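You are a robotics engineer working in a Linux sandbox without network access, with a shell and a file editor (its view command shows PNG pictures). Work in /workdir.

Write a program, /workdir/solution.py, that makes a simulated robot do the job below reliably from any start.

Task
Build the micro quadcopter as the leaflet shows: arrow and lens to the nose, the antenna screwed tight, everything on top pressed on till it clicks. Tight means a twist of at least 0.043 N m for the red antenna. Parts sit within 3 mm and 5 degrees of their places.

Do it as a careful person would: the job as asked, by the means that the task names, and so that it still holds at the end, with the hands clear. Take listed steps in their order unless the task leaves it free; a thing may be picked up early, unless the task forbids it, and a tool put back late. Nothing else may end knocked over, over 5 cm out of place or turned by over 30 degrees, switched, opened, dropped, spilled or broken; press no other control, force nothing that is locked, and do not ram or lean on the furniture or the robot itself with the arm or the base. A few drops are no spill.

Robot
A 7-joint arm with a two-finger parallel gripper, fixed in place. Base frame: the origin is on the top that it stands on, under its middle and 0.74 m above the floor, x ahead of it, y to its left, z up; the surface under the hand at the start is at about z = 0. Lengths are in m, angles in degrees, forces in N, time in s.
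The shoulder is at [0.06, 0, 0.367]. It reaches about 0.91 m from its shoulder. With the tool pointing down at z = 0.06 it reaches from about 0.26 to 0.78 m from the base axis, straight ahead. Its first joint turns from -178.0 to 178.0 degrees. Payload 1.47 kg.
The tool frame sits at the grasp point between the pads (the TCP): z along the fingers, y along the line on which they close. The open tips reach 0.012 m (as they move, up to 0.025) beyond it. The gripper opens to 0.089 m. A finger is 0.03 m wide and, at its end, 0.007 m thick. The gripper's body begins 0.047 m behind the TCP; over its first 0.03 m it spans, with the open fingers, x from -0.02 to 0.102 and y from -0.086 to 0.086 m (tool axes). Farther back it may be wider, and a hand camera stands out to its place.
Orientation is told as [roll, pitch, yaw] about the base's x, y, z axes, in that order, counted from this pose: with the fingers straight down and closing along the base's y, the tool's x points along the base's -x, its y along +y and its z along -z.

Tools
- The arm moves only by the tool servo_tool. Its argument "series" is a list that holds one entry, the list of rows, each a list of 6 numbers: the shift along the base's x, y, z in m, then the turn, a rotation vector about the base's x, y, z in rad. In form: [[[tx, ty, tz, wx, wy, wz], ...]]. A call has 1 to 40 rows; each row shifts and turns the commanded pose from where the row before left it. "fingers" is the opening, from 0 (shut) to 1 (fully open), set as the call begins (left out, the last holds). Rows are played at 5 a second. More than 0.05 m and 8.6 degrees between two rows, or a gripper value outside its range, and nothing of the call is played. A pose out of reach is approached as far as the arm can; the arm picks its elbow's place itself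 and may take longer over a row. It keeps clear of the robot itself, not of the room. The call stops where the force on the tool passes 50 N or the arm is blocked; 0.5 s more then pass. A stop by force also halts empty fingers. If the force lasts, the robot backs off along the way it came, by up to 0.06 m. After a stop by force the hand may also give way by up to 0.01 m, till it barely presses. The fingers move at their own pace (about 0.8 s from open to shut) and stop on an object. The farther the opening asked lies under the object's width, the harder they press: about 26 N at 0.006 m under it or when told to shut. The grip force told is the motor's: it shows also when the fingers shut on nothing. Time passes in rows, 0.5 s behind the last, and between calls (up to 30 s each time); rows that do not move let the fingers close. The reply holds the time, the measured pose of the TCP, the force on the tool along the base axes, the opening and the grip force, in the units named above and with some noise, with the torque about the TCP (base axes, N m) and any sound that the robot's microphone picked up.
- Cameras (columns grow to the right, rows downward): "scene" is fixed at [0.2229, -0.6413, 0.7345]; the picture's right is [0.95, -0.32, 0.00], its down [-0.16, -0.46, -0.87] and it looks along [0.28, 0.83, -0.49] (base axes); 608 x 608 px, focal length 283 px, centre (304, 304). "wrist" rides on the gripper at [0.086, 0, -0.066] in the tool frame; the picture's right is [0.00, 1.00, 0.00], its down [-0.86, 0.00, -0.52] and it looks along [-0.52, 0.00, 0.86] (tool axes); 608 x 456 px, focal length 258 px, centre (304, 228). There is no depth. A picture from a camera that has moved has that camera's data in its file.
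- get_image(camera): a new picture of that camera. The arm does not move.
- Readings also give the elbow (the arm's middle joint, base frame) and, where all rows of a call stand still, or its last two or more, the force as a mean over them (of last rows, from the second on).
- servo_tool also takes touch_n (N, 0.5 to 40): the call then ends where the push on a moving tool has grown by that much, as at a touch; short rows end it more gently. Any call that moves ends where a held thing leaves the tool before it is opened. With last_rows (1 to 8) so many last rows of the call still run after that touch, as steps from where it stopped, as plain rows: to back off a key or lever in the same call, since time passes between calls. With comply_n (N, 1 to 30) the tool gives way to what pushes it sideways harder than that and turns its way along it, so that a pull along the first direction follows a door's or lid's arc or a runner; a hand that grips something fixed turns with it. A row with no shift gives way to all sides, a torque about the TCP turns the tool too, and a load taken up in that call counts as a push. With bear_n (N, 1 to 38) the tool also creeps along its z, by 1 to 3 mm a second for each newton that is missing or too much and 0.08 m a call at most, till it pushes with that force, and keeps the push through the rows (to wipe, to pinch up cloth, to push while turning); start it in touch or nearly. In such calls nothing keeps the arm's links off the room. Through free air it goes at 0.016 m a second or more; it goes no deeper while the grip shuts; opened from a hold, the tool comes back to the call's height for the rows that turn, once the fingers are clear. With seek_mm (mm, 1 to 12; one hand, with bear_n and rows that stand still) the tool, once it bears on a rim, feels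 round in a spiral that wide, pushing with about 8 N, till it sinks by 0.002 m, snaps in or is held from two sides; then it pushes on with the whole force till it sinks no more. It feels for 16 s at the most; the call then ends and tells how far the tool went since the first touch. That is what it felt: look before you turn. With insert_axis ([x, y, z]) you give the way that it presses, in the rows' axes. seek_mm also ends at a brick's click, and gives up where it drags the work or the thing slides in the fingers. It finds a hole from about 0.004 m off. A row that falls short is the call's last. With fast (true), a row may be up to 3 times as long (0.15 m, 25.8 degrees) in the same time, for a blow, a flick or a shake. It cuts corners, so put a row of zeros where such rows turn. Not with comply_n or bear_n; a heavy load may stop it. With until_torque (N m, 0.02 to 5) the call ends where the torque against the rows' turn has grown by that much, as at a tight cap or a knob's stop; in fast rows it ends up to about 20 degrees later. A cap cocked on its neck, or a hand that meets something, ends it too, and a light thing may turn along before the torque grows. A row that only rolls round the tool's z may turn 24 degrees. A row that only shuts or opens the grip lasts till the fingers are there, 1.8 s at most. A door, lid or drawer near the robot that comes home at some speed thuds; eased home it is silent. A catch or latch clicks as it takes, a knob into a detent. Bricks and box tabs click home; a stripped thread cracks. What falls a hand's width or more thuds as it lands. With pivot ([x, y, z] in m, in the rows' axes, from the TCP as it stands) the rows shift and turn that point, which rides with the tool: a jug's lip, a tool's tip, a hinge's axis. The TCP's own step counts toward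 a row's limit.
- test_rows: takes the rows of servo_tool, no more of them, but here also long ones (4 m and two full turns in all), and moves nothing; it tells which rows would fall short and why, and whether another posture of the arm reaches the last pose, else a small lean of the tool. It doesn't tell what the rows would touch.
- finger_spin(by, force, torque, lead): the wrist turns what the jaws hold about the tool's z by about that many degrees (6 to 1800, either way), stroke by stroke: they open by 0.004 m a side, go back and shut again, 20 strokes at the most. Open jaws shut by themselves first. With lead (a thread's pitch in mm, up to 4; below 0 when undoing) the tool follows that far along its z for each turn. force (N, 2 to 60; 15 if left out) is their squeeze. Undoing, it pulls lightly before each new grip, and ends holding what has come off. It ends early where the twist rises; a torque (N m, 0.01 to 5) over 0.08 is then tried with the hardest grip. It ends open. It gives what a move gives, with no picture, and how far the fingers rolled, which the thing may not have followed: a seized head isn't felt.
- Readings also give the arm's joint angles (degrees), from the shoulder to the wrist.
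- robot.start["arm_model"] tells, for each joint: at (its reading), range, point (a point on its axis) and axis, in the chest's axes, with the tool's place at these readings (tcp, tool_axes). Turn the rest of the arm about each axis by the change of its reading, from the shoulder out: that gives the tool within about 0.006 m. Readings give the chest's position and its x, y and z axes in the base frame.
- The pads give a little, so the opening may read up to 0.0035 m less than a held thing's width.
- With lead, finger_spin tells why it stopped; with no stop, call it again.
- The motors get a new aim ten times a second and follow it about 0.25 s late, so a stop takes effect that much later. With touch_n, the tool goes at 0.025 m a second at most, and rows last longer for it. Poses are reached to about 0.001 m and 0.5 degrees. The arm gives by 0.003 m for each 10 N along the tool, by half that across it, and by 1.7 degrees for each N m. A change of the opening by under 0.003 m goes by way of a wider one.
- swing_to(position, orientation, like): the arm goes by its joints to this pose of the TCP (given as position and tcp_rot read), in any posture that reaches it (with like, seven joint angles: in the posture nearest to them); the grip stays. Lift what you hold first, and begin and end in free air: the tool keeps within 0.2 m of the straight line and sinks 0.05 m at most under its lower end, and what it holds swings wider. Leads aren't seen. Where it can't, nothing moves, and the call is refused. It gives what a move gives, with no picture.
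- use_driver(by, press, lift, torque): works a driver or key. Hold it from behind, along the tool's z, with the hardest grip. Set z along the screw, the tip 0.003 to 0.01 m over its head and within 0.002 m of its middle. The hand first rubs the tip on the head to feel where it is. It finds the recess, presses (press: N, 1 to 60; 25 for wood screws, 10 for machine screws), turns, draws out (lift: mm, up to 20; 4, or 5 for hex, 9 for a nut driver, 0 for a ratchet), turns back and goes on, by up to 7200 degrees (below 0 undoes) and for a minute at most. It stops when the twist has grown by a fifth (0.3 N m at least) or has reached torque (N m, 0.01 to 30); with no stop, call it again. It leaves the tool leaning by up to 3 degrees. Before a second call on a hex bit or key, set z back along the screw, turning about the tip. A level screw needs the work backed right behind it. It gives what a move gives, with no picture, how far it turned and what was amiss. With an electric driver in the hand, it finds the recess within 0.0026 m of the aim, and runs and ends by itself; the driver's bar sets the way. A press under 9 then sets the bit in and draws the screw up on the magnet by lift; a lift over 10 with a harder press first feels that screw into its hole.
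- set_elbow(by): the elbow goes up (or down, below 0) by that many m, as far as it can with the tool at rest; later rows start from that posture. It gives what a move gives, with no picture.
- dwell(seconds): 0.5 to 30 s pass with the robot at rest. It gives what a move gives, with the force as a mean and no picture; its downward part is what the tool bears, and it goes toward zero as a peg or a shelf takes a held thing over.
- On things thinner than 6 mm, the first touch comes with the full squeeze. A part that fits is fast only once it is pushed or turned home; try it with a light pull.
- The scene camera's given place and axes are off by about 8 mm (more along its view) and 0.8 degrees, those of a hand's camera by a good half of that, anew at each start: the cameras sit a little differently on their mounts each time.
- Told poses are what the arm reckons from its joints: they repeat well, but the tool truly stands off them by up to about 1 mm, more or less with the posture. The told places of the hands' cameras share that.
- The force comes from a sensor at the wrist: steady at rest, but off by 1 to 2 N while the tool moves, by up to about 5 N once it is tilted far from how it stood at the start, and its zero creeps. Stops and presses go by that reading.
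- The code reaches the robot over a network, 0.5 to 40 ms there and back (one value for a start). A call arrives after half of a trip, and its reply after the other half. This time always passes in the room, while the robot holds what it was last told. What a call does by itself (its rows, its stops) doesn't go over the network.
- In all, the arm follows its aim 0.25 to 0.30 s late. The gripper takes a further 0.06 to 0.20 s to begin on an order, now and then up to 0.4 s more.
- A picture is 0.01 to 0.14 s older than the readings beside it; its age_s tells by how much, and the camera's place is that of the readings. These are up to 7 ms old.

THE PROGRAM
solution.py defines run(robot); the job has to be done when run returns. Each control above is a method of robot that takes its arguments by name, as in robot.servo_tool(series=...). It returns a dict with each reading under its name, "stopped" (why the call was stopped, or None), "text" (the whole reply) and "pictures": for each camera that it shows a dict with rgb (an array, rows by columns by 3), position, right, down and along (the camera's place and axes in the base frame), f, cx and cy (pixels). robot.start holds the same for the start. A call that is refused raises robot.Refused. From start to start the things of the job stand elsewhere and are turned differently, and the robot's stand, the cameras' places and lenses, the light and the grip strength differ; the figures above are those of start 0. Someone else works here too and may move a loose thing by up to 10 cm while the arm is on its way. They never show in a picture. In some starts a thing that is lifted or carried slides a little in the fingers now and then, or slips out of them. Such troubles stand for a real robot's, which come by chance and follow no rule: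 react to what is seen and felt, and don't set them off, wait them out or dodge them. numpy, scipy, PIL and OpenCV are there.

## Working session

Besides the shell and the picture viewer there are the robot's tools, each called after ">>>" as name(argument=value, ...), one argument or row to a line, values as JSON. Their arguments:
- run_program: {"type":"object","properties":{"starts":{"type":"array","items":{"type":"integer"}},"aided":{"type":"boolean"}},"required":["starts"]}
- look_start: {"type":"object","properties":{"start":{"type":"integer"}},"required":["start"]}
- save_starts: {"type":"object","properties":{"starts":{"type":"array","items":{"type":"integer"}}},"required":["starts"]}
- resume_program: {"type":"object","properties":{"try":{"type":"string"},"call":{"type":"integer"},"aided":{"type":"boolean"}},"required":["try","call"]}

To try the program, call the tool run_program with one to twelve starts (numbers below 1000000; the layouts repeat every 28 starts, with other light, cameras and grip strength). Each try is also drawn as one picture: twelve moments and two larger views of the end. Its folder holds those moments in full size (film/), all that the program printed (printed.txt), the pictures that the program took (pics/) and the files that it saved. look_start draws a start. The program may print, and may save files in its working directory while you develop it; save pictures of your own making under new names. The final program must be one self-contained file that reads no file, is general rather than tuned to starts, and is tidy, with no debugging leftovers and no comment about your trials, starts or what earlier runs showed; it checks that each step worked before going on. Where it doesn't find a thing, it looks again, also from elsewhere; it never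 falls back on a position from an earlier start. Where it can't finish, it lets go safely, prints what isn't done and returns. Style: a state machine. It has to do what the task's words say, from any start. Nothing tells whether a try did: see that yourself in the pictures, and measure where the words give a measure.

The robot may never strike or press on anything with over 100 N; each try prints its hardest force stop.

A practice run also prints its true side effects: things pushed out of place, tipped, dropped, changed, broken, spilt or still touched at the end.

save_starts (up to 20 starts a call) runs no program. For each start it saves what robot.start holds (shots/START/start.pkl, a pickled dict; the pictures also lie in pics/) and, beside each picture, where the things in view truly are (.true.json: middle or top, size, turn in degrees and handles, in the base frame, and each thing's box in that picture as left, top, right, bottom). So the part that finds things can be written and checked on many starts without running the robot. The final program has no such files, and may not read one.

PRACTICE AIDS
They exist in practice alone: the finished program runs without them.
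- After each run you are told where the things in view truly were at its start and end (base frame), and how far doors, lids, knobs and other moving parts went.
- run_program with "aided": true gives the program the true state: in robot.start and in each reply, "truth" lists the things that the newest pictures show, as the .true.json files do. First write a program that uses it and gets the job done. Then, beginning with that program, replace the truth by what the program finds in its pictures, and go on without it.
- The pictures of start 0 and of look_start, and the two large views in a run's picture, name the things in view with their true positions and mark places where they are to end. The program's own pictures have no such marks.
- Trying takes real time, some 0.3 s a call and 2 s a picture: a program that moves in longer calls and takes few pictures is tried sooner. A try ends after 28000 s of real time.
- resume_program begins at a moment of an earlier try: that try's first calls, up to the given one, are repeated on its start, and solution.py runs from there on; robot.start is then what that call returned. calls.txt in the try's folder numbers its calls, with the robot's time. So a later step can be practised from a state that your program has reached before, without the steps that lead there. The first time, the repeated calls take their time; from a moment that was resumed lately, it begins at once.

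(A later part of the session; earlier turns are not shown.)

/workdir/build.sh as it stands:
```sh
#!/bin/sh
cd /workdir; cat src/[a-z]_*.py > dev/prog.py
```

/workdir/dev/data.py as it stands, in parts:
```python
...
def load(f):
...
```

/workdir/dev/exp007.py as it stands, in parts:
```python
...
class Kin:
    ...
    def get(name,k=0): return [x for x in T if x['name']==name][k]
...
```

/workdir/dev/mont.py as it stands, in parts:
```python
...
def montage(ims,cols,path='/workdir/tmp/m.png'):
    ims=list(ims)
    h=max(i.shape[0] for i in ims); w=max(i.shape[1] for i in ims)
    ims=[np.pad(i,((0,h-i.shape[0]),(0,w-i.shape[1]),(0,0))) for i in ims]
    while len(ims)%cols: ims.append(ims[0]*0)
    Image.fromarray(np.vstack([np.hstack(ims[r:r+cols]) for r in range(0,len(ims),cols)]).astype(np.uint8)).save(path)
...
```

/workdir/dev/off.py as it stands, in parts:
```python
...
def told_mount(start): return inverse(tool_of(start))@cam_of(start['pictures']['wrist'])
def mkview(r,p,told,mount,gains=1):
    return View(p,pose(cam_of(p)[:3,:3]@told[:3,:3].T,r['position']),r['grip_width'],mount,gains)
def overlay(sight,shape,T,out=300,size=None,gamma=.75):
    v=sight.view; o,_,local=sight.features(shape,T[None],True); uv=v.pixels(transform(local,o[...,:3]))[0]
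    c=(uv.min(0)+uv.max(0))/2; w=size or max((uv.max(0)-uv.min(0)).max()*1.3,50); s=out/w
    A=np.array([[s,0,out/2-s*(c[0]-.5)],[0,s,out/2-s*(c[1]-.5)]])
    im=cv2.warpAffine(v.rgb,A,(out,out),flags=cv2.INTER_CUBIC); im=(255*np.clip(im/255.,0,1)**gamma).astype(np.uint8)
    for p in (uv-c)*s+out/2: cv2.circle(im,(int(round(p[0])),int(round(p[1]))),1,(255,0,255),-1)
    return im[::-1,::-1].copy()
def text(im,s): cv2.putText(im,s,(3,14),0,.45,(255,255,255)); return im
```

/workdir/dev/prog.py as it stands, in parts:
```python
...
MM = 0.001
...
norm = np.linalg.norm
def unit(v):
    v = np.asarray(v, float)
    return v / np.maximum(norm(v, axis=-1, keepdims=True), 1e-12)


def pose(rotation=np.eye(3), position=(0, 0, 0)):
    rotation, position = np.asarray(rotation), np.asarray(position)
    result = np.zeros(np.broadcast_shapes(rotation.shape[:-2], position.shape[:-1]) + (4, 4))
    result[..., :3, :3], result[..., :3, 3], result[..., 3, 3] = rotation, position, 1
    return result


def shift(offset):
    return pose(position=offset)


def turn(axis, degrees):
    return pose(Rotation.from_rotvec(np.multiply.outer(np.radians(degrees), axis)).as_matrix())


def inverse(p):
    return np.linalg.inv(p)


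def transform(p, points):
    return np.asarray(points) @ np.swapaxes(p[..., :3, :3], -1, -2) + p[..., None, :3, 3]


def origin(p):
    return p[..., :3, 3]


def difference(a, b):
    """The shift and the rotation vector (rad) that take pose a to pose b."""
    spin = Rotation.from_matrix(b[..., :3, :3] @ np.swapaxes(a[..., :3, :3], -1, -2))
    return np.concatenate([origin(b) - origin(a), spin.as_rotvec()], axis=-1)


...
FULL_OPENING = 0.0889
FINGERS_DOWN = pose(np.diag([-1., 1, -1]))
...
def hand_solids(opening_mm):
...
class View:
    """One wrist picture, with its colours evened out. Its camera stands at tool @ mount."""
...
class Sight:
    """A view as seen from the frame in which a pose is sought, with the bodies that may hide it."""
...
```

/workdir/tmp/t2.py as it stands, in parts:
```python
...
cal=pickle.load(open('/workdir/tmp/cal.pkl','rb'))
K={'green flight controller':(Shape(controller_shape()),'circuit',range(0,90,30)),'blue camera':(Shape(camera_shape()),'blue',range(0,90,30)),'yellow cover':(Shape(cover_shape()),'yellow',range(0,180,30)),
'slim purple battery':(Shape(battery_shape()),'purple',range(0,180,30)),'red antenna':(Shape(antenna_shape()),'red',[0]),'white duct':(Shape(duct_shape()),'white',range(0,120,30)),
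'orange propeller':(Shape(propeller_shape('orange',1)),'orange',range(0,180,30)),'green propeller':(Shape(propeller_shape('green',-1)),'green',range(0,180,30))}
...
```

View /workdir/start0/pics/000_wrist.png

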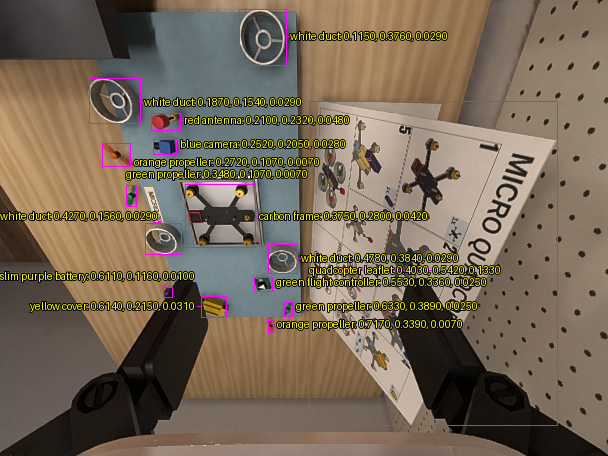

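View /workdir/tmp/m.png

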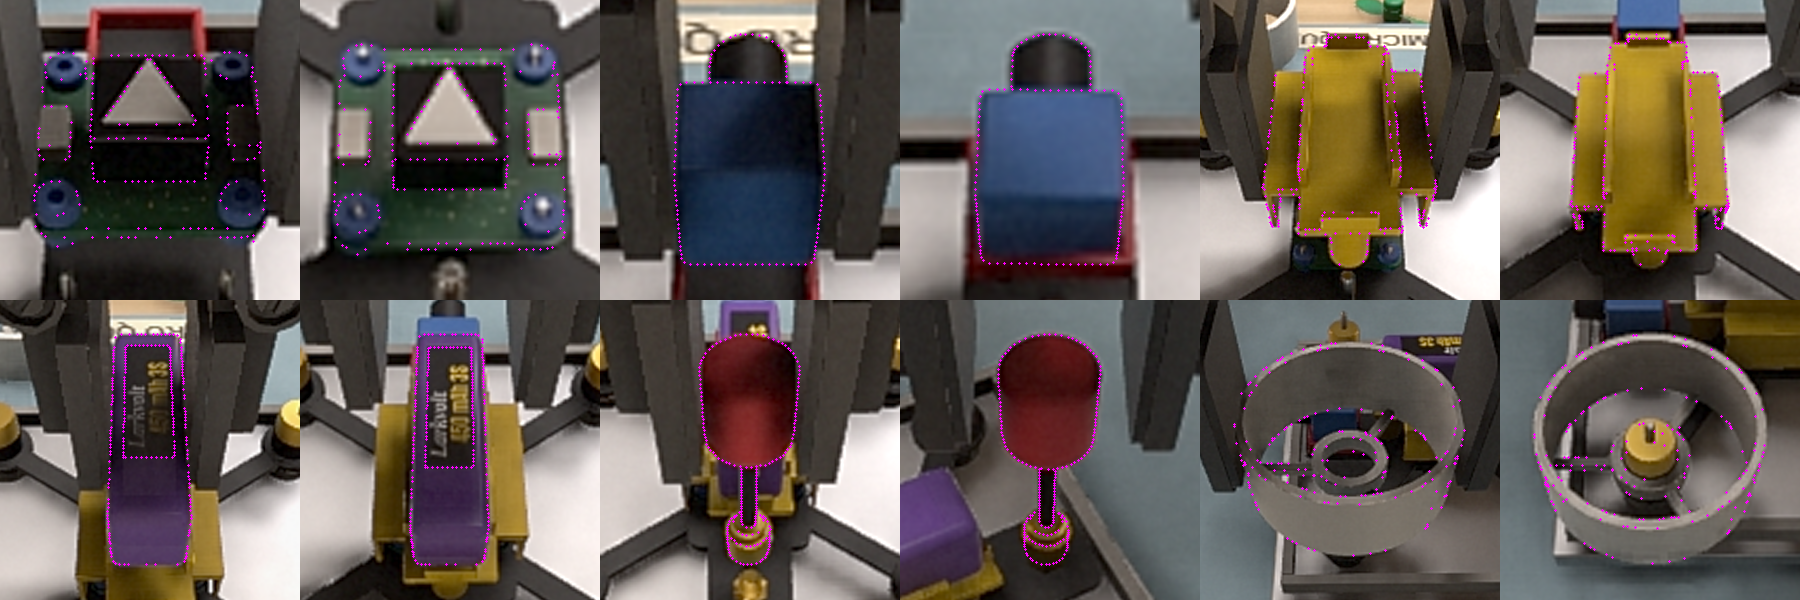

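```bash
cd /workdir && python - <<'E'
import pickle,json,numpy as np
s=pickle.load(open('shots/0/start.pkl','rb'))
print({k:v for k,v in s.items() if k not in('pictures','text')})
for i in range(28):
    T={}
    for c in('wrist','scene'):
        for x in json.load(open(f'shots/{i}/pics/000_{c}.true.json'))['things']: T[(x['name'],tuple(x['centre']))]=x
    fr=[x for x in T.values() if 'frame' in x['name']]; b=[x for x in T.values() if 'board' in x['name'] and 'peg' not in x['name']]
    if i<3 or i in (3,8,25): print(i,[(x['name'],x['centre'],x['yaw'],x['size']) for x in T.values() if not any(k in x['name'] for k in('duct','prop','antenna','battery','cover','camera','controller'))])
E
```

```text
{'stopped': None, 'clock': 0.0, 'position': [0.2432, 0.4276, 0.3767], 'tcp_rot': [0.0, 0.0, -0.1], 'force': [0.0, 0.0, 0.0], 'moment': [0.0, 0.0, 0.0], 'grip_width': 0.0887, 'finger_force': 0.1, 'joint angles': [58.3, -2.4, 8.3, 111.3, 0.4, 71.0, -113.4], 'elbow': [0.0741, 0.038, 0.662], 'chest position': [0.0, -0.0002, 0.3671], 'chest axes': [[1.0, -0.0004, 0.0], [0.0004, 1.0, 0.0], [0.0, 0.0, 1.0]], 'arm_model': {'at': [58.29, -2.37, 8.35, 111.35, 0.36, 71.02, -113.44], 'range': [[-175.0, 175.0], [-116.0, 118.0], [-175.0, 175.0], [-3.0, 181.0], [-175.0, 175.0], [-95.0, 178.0], [-175.0, 175.0]], 'point': [[0.06, 0.0, 0.0], [0.06, 0.0, 0.0], [0.0536, -0.0103, 0.2928], [0.0744, 0.0379, 0.2949], [0.2131, 0.3582, 0.2567], [0.2131, 0.3582, 0.2567], [0.2433, 0.4279, 0.1596]], 'axis': [[0.0, 0.0, 1.0], [-0.8508, 0.5256, 0.0], [-0.0217, -0.0351, 0.9991], [-0.918, 0.3966, -0.006], [0.3768, 0.8672, -0.3256], [-0.9172, 0.3985, 0.0], [-0.0002, -0.0003, -1.0]], 'slides': [False, False, False, False, False, False, False], 'tcp': [0.2433, 0.4278, 0.0098], 'tool_axes': [[-1.0, 0.0008, 0.0002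], [0.0008, 1.0, -0.0003], [-0.0002, -0.0003, -1.0]]}}
0 [('grey wire reel', [-0.015, 0.649, 0.377], 180.0, [0.058, 0.058, 0.034]), ('quadcopter leaflet', [0.403, 0.542, 0.133], -2.0, [0.42, 0.193, 0.265]), ('carbon frame', [0.375, 0.28, 0.042], 0.0, [0.121, 0.116, 0.032])]
1 [('carbon frame', [0.425, 0.28, 0.042], 0.0, [0.121, 0.116, 0.032]), ('blue jig board', [0.425, 0.28, 0.017], 0.0, [0.58, 0.28, 0.034])]
2 [('carbon frame', [0.325, 0.28, 0.042], 0.0, [0.121, 0.116, 0.032]), ('blue jig board', [0.325, 0.28, 0.017], 0.0, [0.58, 0.28, 0.034])]
3 [('quadcopter leaflet', [0.676, -0.035, 0.133], -136.0, [0.42, 0.193, 0.265]), ('carbon frame', [0.499, 0.173, 0.042], -135.0, [0.121, 0.116, 0.032]), ('blue jig board', [0.499, 0.173, 0.017], -135.0, [0.58, 0.28, 0.034])]
8 [('carbon frame', [0.463, -0.067, 0.042], -45.0, [0.121, 0.116, 0.032]), ('blue jig board', [0.463, -0.067, 0.017], -45.0, [0.58, 0.28, 0.034])]
25 []
```

```bash
cd /workdir && cat > src/e_arm.py <<'E'


# --------------------------------------------------------------------------------------------- arm

def tool_pose(reading):
    rotation = Rotation.from_euler('xyz', reading['tcp_rot'], degrees=True)
    return pose(rotation.as_matrix(), reading['position']) @ FINGERS_DOWN


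def camera_pose(picture):
    rotation = Rotation.from_matrix(np.transpose([picture['right'], picture['down'], picture['along']]))
    return pose(rotation.as_matrix(), picture['position'])


class Kinematics:
    """The arm's geometry, for many postures at once."""
    EASY = np.array([[-165, 165], [-100, 105], [-1, 1], [31, 170], [-125, 125], [-60, 165], [-165, 165]])

    def __init__(self, start):
        model, chest = start['arm_model'], pose(np.transpose(start['chest axes']), start['chest position'])
        self.joints, self.tool = np.array(model['at']), tool_pose(start)
        self.points, self.axes = transform(chest, model['point']), unit(model['axis'] @ chest[:3, :3].T)

    def forward(self, joints):
        """The tool's pose, and a point on each joint's axis with that axis."""
        moved, points, axes = pose(position=np.zeros((len(joints), 3))), [], []
        for point, axis, angles in zip(self.points, self.axes, (joints - self.joints).T):
            points.append(transform(moved, point[None])[:, 0])
            axes.append(moved[:, :3, :3] @ axis)
            moved = moved @ shift(point) @ turn(axis, angles) @ shift(-point)
        return moved @ self.tool, np.stack(points, 1), np.stack(axes, 1)

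    def solve(self, tools):
        """Joint angles for each tool pose, with the elbow up, and whether the arm reaches it with ease."""
        wrists = origin(tools) - .2 * tools[:, :3, 2] - self.points[0]
        joints = np.tile([0., 10, 0, 100, 0, 70, 0], (len(tools), 1))
        joints[:, 0] = np.degrees(np.arctan2(wrists[:, 1], wrists[:, 0]))
        twist = inverse(self.forward(joints)[0]) @ tools
        joints[:, 6] = np.degrees(np.arctan2(twist[:, 1, 0] - twist[:, 0, 1], twist[:, 0, 0] + twist[:, 1, 1]))
        for _ in range(16):
            reached, points, axes = self.forward(joints)
            error = difference(reached, tools) * (1, 1, 1, .3, .3, .3)
            jacobian = np.concatenate([np.cross(axes, origin(reached)[:, None] - points), .3 * axes], -1)
            jacobian[:, 2] = 0
            damped = np.swapaxes(jacobian, 1, 2) @ jacobian + 1e-4 * np.eye(6)
            step = np.degrees(jacobian @ np.linalg.solve(damped, error[..., None]))[..., 0]
            joints += step / np.maximum(abs(step).max(1, keepdims=True) / 25, 1)
        joints[:, 6] = (joints[:, 6] + 180) % 360 - 180
        inside = ((joints > self.EASY[:, 0]) & (joints < self.EASY[:, 1])).all(1)
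        return joints, inside & (norm(error, axis=1) < MM)


class Arm:
    """The robot's controls in terms of poses. Every move starts from the pose last measured."""

    def __init__(self, robot):
        self.robot, self.reading, self.kinematics = robot, robot.start, Kinematics(robot.start)
        self.mount = self.told_mount = inverse(self.tool) @ camera_pose(robot.start['pictures']['wrist'])
        self.gains = 1

    @property
    def tool(self):
        return tool_pose(self.reading)

    @property
    def opening(self):
        return float(np.clip(self.reading['grip_width'], 0, FULL_OPENING))

    @property
    def joints(self):
        return np.array(self.reading['joint angles'])

    def look(self):
        picture = self.robot.get_image(camera='wrist')['pictures']['wrist']
        tool = pose((camera_pose(picture) @ inverse(self.told_mount))[:3, :3], origin(self.tool))
        return View(picture, tool, self.opening, self.mount, self.gains)

    @staticmethod
    def rows(poses, stride=.04):
        """The rows that lead through these poses."""
        steps = difference(poses[:-1], poses[1:])
        counts = np.maximum(norm(steps[:, :3], axis=1) / stride, np.degrees(norm(steps[:, 3:], axis=1)) / 8)
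        counts = counts.astype(int) + 1
        return np.repeat(steps / counts[:, None], counts, axis=0)

    def objection(self, poses):
        """What the robot itself has against a way that begins at the tool and leads through these poses."""
        rows = difference(np.array([self.tool, *poses[:-1]]), np.array(poses))
        return self.robot.test_rows(series=[rows.tolist()]).get('would fall short')

    def play(self, rows, **options):
        """Returns why the rows were stopped, or None."""
        for first in range(0, len(rows), 40):
            self.reading = self.robot.servo_tool(series=[rows[first:first + 40].tolist()], **options)
            if self.reading['stopped']:
                return self.reading['stopped']
        return None

    def follow(self, poses, stride=.04, **options):
        return self.play(self.rows(np.array([self.tool, *poses]), stride), **options)

    def set_opening(self, opening):
        self.play(np.zeros((1, 6)), fingers=float(np.clip(opening / FULL_OPENING, 0, 1)))

    def swing(self, tool):
        joints = self.kinematics.solve(tool[None])[0][0]
        angles = Rotation.from_matrix((tool @ FINGERS_DOWN)[:3, :3]).as_euler('xyz', degrees=True)
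        self.reading = self.robot.swing_to(position=origin(tool).tolist(), orientation=angles.tolist(),
                                           like=joints.tolist())
E
./build.sh
cat > dev/exp010.py <<'E'


def run(robot):
    arm = Arm(robot); K = arm.kinematics
    def T(p, yaw, lean):  # lean>0: fingers point outward (+x)
        return shift(p) @ turn(Y, -lean) @ turn(Z, yaw) @ FINGERS_DOWN
    def go(t, **k):
        q = K.solve(t[None])[0][0]; n = 12
        P = K.forward(np.linspace(arm.joints, q, n))[0]; P[:, :3, 3] = np.linspace(origin(arm.tool), origin(t), n); P[-1] = t
        return arm.follow(P[1:], **k)
    arm.swing(T([.45, .05, .3], 180, 0)); print(arm.joints)
    r = robot.test_rows(series=[[[0, 0, -.05, 0, 0, 0]]]); print({k: v for k, v in r.items() if k not in ('pictures',)})
    # slab keep-out
    for name, yaw, a, b in [('+x', 180, (.3, .1), (-1, 0)), ('+x', 90, (.3, .1), (-1, 0)), ('+x', 270, (.3, .1), (-1, 0)), ('+y', 270, (.09, .36), (0, -1)), ('+y', 180, (.09, .36), (0, -1)), ('-y', 90, (.09, -.36), (0, 1)), ('-y', 180, (.09, -.36), (0, 1))]:
        for w in (.03,):
            arm.set_opening(w)
            for z in (.025, .06):
                last = None
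                for d in np.arange(0.04, .22, .01):
                    p = np.array([*(np.array(a) + d * np.array(b)), z])
                    o = arm.objection([T([*a, .2], yaw, 0), T([*a, z], yaw, 0), T(p, yaw, 0)])
                    if o and o != 'none': print(name, yaw, z, p.round(3), str(o)[:130]); break
                else: print(name, yaw, z, 'free', o)
    for w, yaw, leans, x in [(.03, 180, (0, 30, 65, 75, 80, 85, -25, -35, -45, -55, -70), .5), (.015, 90, (30, 55, 65, 75, 82), .6), (.06, 90, (30, 55, 65, 75, 82), .6)]:
        arm.set_opening(w)
        for lean in leans:
            t = T([x + (.12 if yaw == 180 and lean > 0 else -.05 if lean < 0 else 0), .02, .15], yaw, lean)
            pts = np.vstack(hand_solids(round(w / MM))) * MM
            low = -(pts @ t[:3, :3].T)[:, 2].min()
            s = go(t)
            a = t.copy(); a[2, 3] = low + .02; s2 = arm.follow([a])
            a[2, 3] = low - .03; s3 = arm.follow([a], stride=.002, touch_n=3)
            print(w, yaw, lean, 'model %.1f' % (low * 1000), 'z %.1f' % (arm.tool[2, 3] * 1000), arm.reading['force'], arm.reading['moment'], arm.joints.round(), K.solve(arm.tool[None])[0][0].round(), s, s2, str(s3)[:25])
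            arm.follow([t])
E
cat dev/prog.py dev/exp010.py > solution.py
```

```text
(no output)
```

>>> run_program(
  starts=[0],
)

```text
start 0: the program ran to its end; ended at 190 s after 243 calls; force stops 2, the hardest at 50 N; side effects: none; picture: runs/010_start0/film.png
truly, at the start (base frame, m): green flight controller middle [0.553, 0.336, 0.025], turned 11.0 degrees; blue camera middle [0.252, 0.205, 0.028], turned -8.0 degrees; yellow cover middle [0.614, 0.215, 0.031], turned -27.0 degrees; slim purple battery middle [0.611, 0.116, 0.01], turned 100.0 degrees; red antenna middle [0.21, 0.232, 0.048], turned -66.0 degrees; white duct middle [0.187, 0.154, 0.029], turned 162.0 degrees; white duct middle [0.115, 0.376, 0.029], turned -124.0 degrees; white duct middle [0.427, 0.156, 0.029], turned -147.0 degrees; white duct middle [0.478, 0.384, 0.029], turned 168.0 degrees; orange propeller middle [0.272, 0.107, 0.007], turned -138.0 degrees; orange propeller middle [0.717, 0.339, 0.007], turned -179.0 degrees; green propeller middle [0.348, 0.107, 0.007], turned -30.0 degrees; green propeller middle [0.633, 0.389, 0.025], turned 159.0 degrees; grey wire reel middle [-0.015, 0.649, 0.377], turned 180.0 degrees; quadcopter leaflet middle [0.403, 0.542, 0.133], turned -2.0 degrees; carbon frame middle [0.375, 0.28, 0.042], turned 0.0 degrees
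truly, at the end (base frame, m): blue camera middle [0.252, 0.205, 0.028], turned -8.0 degrees; slim purple battery middle [0.611, 0.116, 0.01], turned 100.0 degrees; red antenna middle [0.21, 0.232, 0.048], turned -66.0 degrees; white duct middle [0.187, 0.154, 0.029], turned 162.0 degrees; white duct middle [0.115, 0.376, 0.029], turned -124.0 degrees; orange propeller middle [0.272, 0.107, 0.007], turned -138.0 degrees; carbon frame middle [0.375, 0.28, 0.042], turned 0.0 degrees; blue jig board middle [0.375, 0.28, 0.017], turned 0.0 degrees
0.07, -0.27] [ 16.  54. -17.  95.  14.  79.  -8.] [ 2. 52.  0. 96.  2. 77.  1.] None None stopped in row 20: the fo
0.03 180 -55 model 61.5 z 40.8 [1.2, -3.4, -0.3] [0.32, 0.14, -0.41] [ 14.  61. -16.  83.  13.  93.  -7.] [ 2. 59.  0. 83.  1. 92.  1.] None None stopped in row 23: the fo
0.03 180 -70 model 85.4 z 72.6 [1.7, -3.9, -1.7] [0.2, 0.31, -0.54] [ 10.  73. -13.  61.  10. 117.  -5.] [  2.  72.   0.  61.   2. 117.   1.] None None stopped in row 20: the fo
0.015 90 30 model 28.8 z 28.2 [0.0, 1.2, -0.5] [-0.15, -0.03, -0.09] [-21.  52.  34. 124.  48. -33.  34.] [  3.  45.   0. 130.   4. -24.  89.] None None stopped in row 13: the fo
0.015 90 55 model 26.2 z 27.2 [1.5, 2.1, -1.3] [-0.19, -0.14, -0.27] [ -5.  63.   8. 129.   4. -66.  82.] [  3.  62.   0. 129.   3. -66.  91.] None None stopped in row 13: the fo
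0.015 90 65 model 28.1 z 35.8 [1.5, 2.3, -2.3] [-0.15, -0.23, -0.31] [ -4.  70.   8. 125.   2. -79.  82.] [  4.  69.   0. 125.   3. -79.  91.] None None stopped in row 9: the for
0.015 90 75 model 46.8 z 52.7 [2.5, 2.6, -3.7] [-0.09, -0.44, -0.36] [ -4.  75.   7. 120.   0. -90.  83.] [  4.  75.   0. 120.   4. -90.  91.] None None stopped in row 10: the ar
0.015 90 82 model 59.1 z 92.6 [3.3, 2.5, -3.7] [-0.05, -0.49, -0.36] [-23.  79.  26. 122. -12. -94.  61.] [  4.  73.   0. 122.   5. -96.  91.] None stopped in row 2: the force on the tool passed its limit at 50 N (the readings are from after the stop); the commanded pose is now the measured one stopped in row 3: the arm
0.06 90 30 model 36.5 z 36.0 [0.3, 1.6, -0.1] [-0.19, 0.03, -0.12] [-16.  48.  27. 127.  40. -29.  46.] [  3.  43.   0. 131.   3. -25.  89.] None None stopped in row 12: the fo
0.06 90 55 model 42.2 z 43.5 [1.9, 2.2, -1.6] [-0.16, -0.06, -0.25] [ -9.  60.  13. 131.   5. -66.  77.] [  4.  59.   0. 131.   3. -65.  91.] None None stopped in row 12: the fo
0.06 90 65 model 44.9 z 47.2 [1.6, 2.6, -2.1] [-0.15, -0.18, -0.33] [ -9.  68.  13. 127.   1. -79.  77.] [  4.  67.   0. 127.   4. -78.  91.] None None stopped in row 12: the fo
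0.06 90 75 model 54.2 z 60.2 [2.3, 2.5, -2.6] [-0.1, -0.29, -0.35] [ -9.  74.  12. 122.  -2. -90.  77.] [  4.  73.   0. 122.   4. -90.  91.] None None stopped in row 10: the fo
0.06 90 82 model 59.7 z 94.8 [2.6, 2.1, -3.9] [-0.04, -0.51, -0.31] [-22.  78.  24. 122. -12. -95.  63.] [  4.  73.   0. 121.   3. -96.  91.] None stopped in row 2: the arm was blocked (forearm on something outside); the commanded pose is now the measured one stopped in row 9: the arm
```

```bash
cd /workdir && cut -c1-420 runs/010_start0/printed.txt | head -32
```

```text
[ 8.300e+00 -1.280e+01 -1.100e+00  1.351e+02 -1.000e-01  5.770e+01
  7.300e+00]
{'stopped': None, 'text': 'every row is in reach', 'every row is in reach': ''}
+x 180 0.025 [0.16  0.1   0.025] row 3 (row 3: the arm would meet the robot's body; short by 0.004 m and 0.0 degrees; no clear posture reaches the last pose from h
+x 180 0.06 [0.15 0.1  0.06] row 3 (row 3: the arm would meet the robot's body; short by 0.005 m and 0.0 degrees; no clear posture reaches the last pose from h
+x 90 0.025 [0.2   0.1   0.025] row 3 (row 3: the arm would meet the robot's body; short by 0.018 m and 0.0 degrees; no clear posture reaches the last pose from h
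+x 90 0.06 [0.2  0.1  0.06] row 3 (row 3: the arm would meet the robot's body; short by 0.008 m and 0.0 degrees; no clear posture reaches the last pose from h
+x 270 0.025 [0.2   0.1   0.025] row 3 (row 3: the arm would meet the robot's body; short by 0.014 m and 0.0 degrees; no clear posture reaches the last pose from h
+x 270 0.06 [0.2  0.1  0.06] row 3 (row 3: the arm would meet the robot's body; short by 0.004 m and 0.0 degrees; no clear posture reaches the last pose from h
+y 270 0.025 [0.09  0.23  0.025] row 3 (row 3: the arm would meet the robot's body; short by 0.012 m and 0.0 degrees; no clear posture reaches the last pose from h
+y 270 0.06 [0.09 0.22 0.06] row 3 (row 3: the arm would meet the robot's body; short by 0.013 m and 0.0 degrees; no clear posture reaches the last pose from h
+y 180 0.025 [0.09  0.28  0.025] row 3 (row 3: the arm would meet the robot's body; short by 0.004 m and 0.0 degrees; no clear posture reaches the last pose from h
+y 180 0.06 [0.09 0.27 0.06] row 3 (row 3: the arm would meet the robot's body; short by 0.011 m and 0.0 degrees; no clear posture reaches the last pose from h
-y 90 0.025 [ 0.09  -0.15   0.025] row 3 (row 3: the arm would meet the robot's body; short by 0.007 m and 0.0 degrees; no clear posture reaches the last pose from h
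-y 90 0.06 free None
-y 180 0.025 [ 0.09  -0.19   0.025] row 3 (row 3: the arm would meet the robot's body; short by 0.008 m and 0.0 degrees; no clear posture reaches the last pose from h
-y 180 0.06 [ 0.09 -0.19  0.06] row 3 (row 3: the arm would meet the robot's body; short by 0.005 m and 0.0 degrees; no clear posture reaches the last pose from h
0.03 180 0 model 24.6 z 25.0 [0.0, -0.1, 0.3] [0.04, -0.02, 0.0] [  5.  33.  -2. 132.   3.  14.   0.] [  3.  33.   0. 132.  -1.  14.   3.] None None stopped in row 13: the fo
0.03 180 30 model 28.8 z 29.0 [0.2, 1.5, -0.4] [-0.19, 0.0, -0.09] [  1.  46.   5. 126.  13. -22. -11.] [  4.  46.   0. 126.   5. -22.  -2.] None None stopped in row 13: the fo
0.03 180 65 model 24.0 z 24.1 [1.8, 2.5, -2.0] [-0.17, -0.26, -0.34] [  2.  72.   2. 119.   3. -76.  -1.] [  4.  72.   0. 119.   4. -76.   1.] None None stopped in row 13: the fo
0.03 180 75 model 20.9 z 46.9 [2.3, 2.7, -3.5] [-0.11, -0.42, -0.38] [  2.  76.   1. 116.   3. -87.  -1.] [  4.  76.   0. 116.   3. -87.   1.] None stopped in row 3: the arm was blocked (hand on something outside); the commanded pose is now the measured one stopped in row 4: the arm
0.03 180 80 model 25.6 z 70.4 [2.9, 2.4, -3.2] [-0.05, -0.4, -0.34] [  2.  76.   1. 116.   2. -92.  -0.] [  3.  76.   0. 116.   3. -92.   1.] None stopped in row 3: the arm was blocked (forearm on something outside); the commanded pose is now the measured one stopped in row 9: the arm
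0.03 180 85 model 32.4 z 95.2 [3.0, 2.8, -4.3] [-0.03, -0.61, -0.39] [ 14.  76. -10. 116.  10. -94.  12.] [  4.  75.   0. 116.   4. -96.   1.] None stopped in row 3: the force on the tool passed its limit at 50 N (the readings are from after the stop); the commanded pose is now the measured one stopped in row 3: the arm
0.03 180 -25 model 28.7 z 28.8 [-0.1, -1.9, 0.7] [0.21, 0.0, -0.1] [ 20.  39. -17. 119.  16.  50.  -9.] [  3.  37.   0. 119.   1.  48.   1.] None None stopped in row 12: the fo
0.03 180 -35 model 28.8 z 28.9 [0.4, -2.5, 0.8] [0.3, 0.06, -0.19] [ 19.  46. -18. 108.  15.  65.  -9.] [  2.  44.   0. 108.   2.  63.   1.] None None stopped in row 12: the fo
0.03 180 -45 model 43.1 z 28.1 [0.2, -2.6, 0.6] [0.29, 0.07, -0.27] [ 16.  54. -17.  95.  14.  79.  -8.] [ 2. 52.  0. 96.  2. 77.  1.] None None stopped in row 20: the fo
0.03 180 -55 model 61.5 z 40.8 [1.2, -3.4, -0.3] [0.32, 0.14, -0.41] [ 14.  61. -16.  83.  13.  93.  -7.] [ 2. 59.  0. 83.  1. 92.  1.] None None stopped in row 23: the fo
0.03 180 -70 model 85.4 z 72.6 [1.7, -3.9, -1.7] [0.2, 0.31, -0.54] [ 10.  73. -13.  61.  10. 117.  -5.] [  2.  72.   0.  61.   2. 117.   1.] None None stopped in row 20: the fo
0.015 90 30 model 28.8 z 28.2 [0.0, 1.2, -0.5] [-0.15, -0.03, -0.09] [-21.  52.  34. 124.  48. -33.  34.] [  3.  45.   0. 130.   4. -24.  89.] None None stopped in row 13: the fo
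0.015 90 55 model 26.2 z 27.2 [1.5, 2.1, -1.3] [-0.19, -0.14, -0.27] [ -5.  63.   8. 129.   4. -66.  82.] [  3.  62.   0. 129.   3. -66.  91.] None None stopped in row 13: the fo
0.015 90 65 model 28.1 z 35.8 [1.5, 2.3, -2.3] [-0.15, -0.23, -0.31] [ -4.  70.   8. 125.   2. -79.  82.] [  4.  69.   0. 125.   3. -79.  91.] None None stopped in row 9: the for
0.015 90 75 model 46.8 z 52.7 [2.5, 2.6, -3.7] [-0.09, -0.44, -0.36] [ -4.  75.   7. 120.   0. -90.  83.] [  4.  75.   0. 120.   4. -90.  91.] None None stopped in row 10: the ar
```

View /workdir/runs/010_start0/film.png

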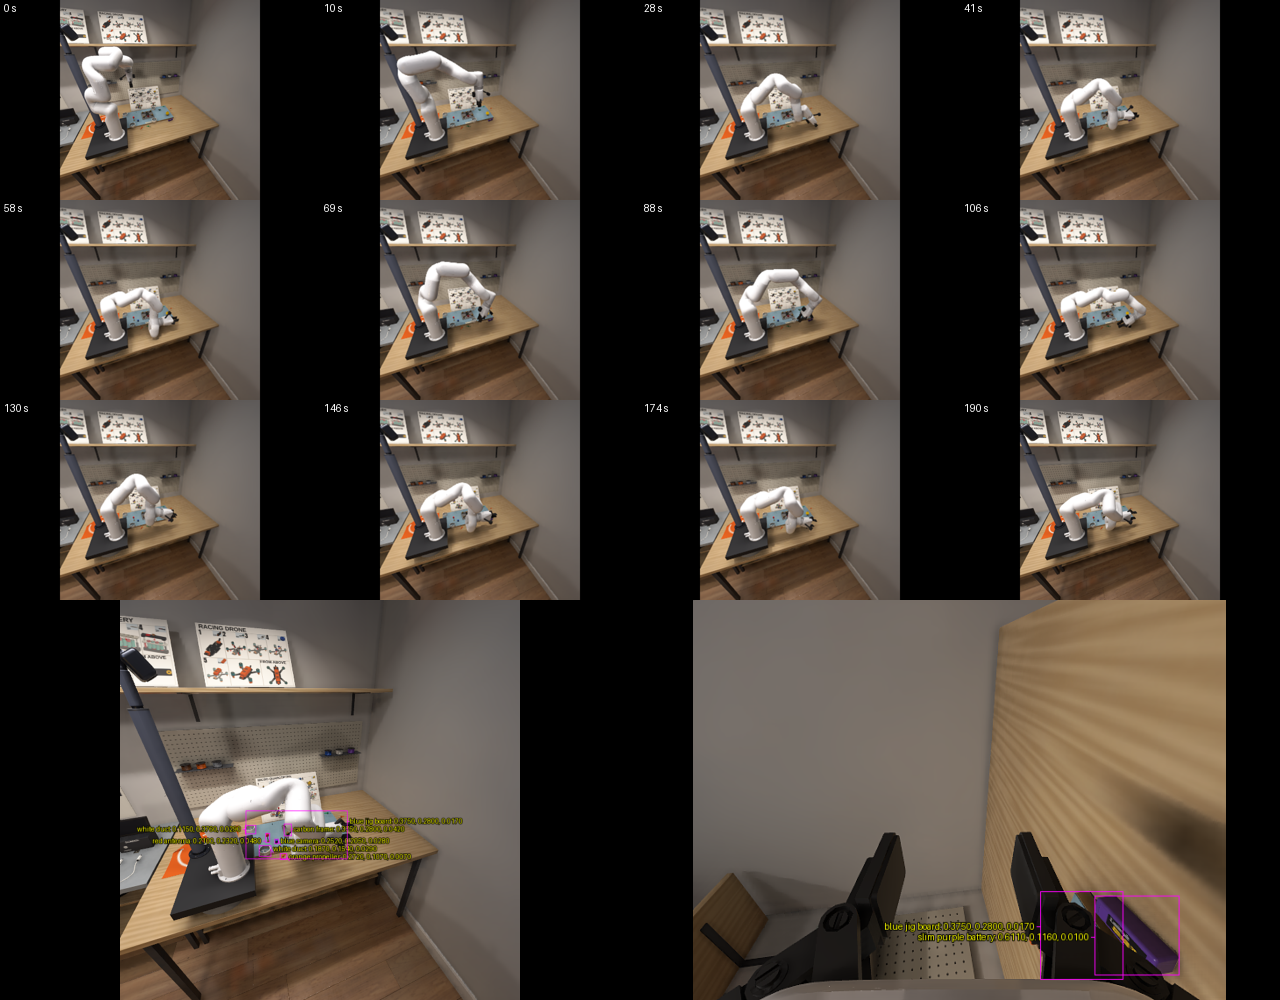

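```bash
cd /workdir && python - <<'E'
import sys; sys.path.insert(0,'/workdir/dev'); sys.path.insert(0,'tmp')
from off import *
from t2 import K
res=pickle.load(open('tmp/fits.pkl','rb')); cal=pickle.load(open('tmp/cal.pkl','rb')); ims=[]
for f,t,T,s in res:
    if t['tilt']>3:
        print(f[-10:-8],t['name'],t['tilt'],'up in part',T[2,:3].round(2),'z',round(t['centre'][2],3),round(s,2))
        if 'prop' in t['name']:
            start,shots,parts,things=load(f); told=told_mount(start); B,m,g=cal[f]
            vs=[v for x,v in parts if x['centre']==t['centre']][0]
            ims+=[text(overlay(Sight(mkview(r,p,told,m,g)),K[t['name']][0],T,240),f[-10:-8]) for r,p in vs]
montage(ims,6)
start,shots,parts,things=load(RUNS[0])
for tag,r,p in shots[:6]: print(tag,r['position'],r['tcp_rot'])
E
```

```text
21 white duct 32 up in part [0.44 0.3  0.85] z 0.024 0.63
21 blue camera 179 up in part [ 0.04 -0.08 -1.  ] z 0.01 0.73
21 white duct 32 up in part [ 0.48 -0.24  0.84] z 0.025 0.66
t1 white duct 26 up in part [0.09 0.43 0.9 ] z 0.023 0.67
t1 green propeller 47 up in part [ 0.74 -0.02  0.68] z 0.02 0.8
10 slim purple battery 90 up in part [ 0.12 -0.02 -0.99] z 0.009 0.73
10 orange propeller 90 up in part [-0.12  0.99  0.  ] z 0.006 0.74
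10 green flight controller 32 up in part [ 0.45 -0.3   0.84] z 0.017 0.62
10 white duct 24 up in part [0.09 0.4  0.91] z 0.022 0.63
17 yellow cover 48 up in part [ 0.7  -0.24  0.67] z 0.024 0.76
17 orange propeller 158 up in part [-0.33 -0.15 -0.93] z 0.007 0.81
17 slim purple battery 90 up in part [ 1.   -0.01 -0.02] z 0.009 0.72
19 orange propeller 33 up in part [ 0.45 -0.34  0.83] z 0.015 0.82
19 green flight controller 31 up in part [0.27 0.44 0.85] z 0.016 0.68
19 yellow cover 29 up in part [ 0.49 -0.01  0.87] z 0.017 0.81
t2 red antenna 91 up in part [-0.27  0.96 -0.04] z 0.027 0.67
25 white duct 20 up in part [-0.13 -0.32  0.94] z 0.02 0.6
25 yellow cover 5 up in part [0.1  0.01 1.  ] z 0.013 0.67
25 green flight controller 180 up in part [-0.01 -0.04 -1.  ] z 0.007 0.72
27 orange propeller 90 up in part [ 0.24  0.97 -0.04] z 0.006 0.41
27 yellow cover 38 up in part [-0.17 -0.59  0.79] z 0.027 0.72
27 white duct 31 up in part [-0.28  0.44  0.85] z 0.025 0.66
t4 white duct 19 up in part [0.29 0.13 0.95] z 0.02 0.56
t4 slim purple battery 180 up in part [-0.02 -0.01 -1.  ] z 0.01 0.64
t4 yellow cover 31 up in part [-0.46  0.23  0.86] z 0.021 0.75
top [0.4753, 0.2208, 0.3002] [-0.2, 0.0, -151.8]
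survey [0.6747, 0.2083, 0.2389] [0.1, -0.1, -161.3]
frame [0.4763, 0.2792, 0.1159] [-0.2, -0.2, 133.9]
frame [0.4747, 0.2807, 0.1144] [0.0, 0.0, -146.1]
frame [0.4746, 0.2796, 0.1153] [0.2, 0.0, -66.2]
('slim purple battery', [0.519, 0.377, 0.028]) [0.5188, 0.3762, 0.1377] [-0.3, -0.1, -70.4]
```

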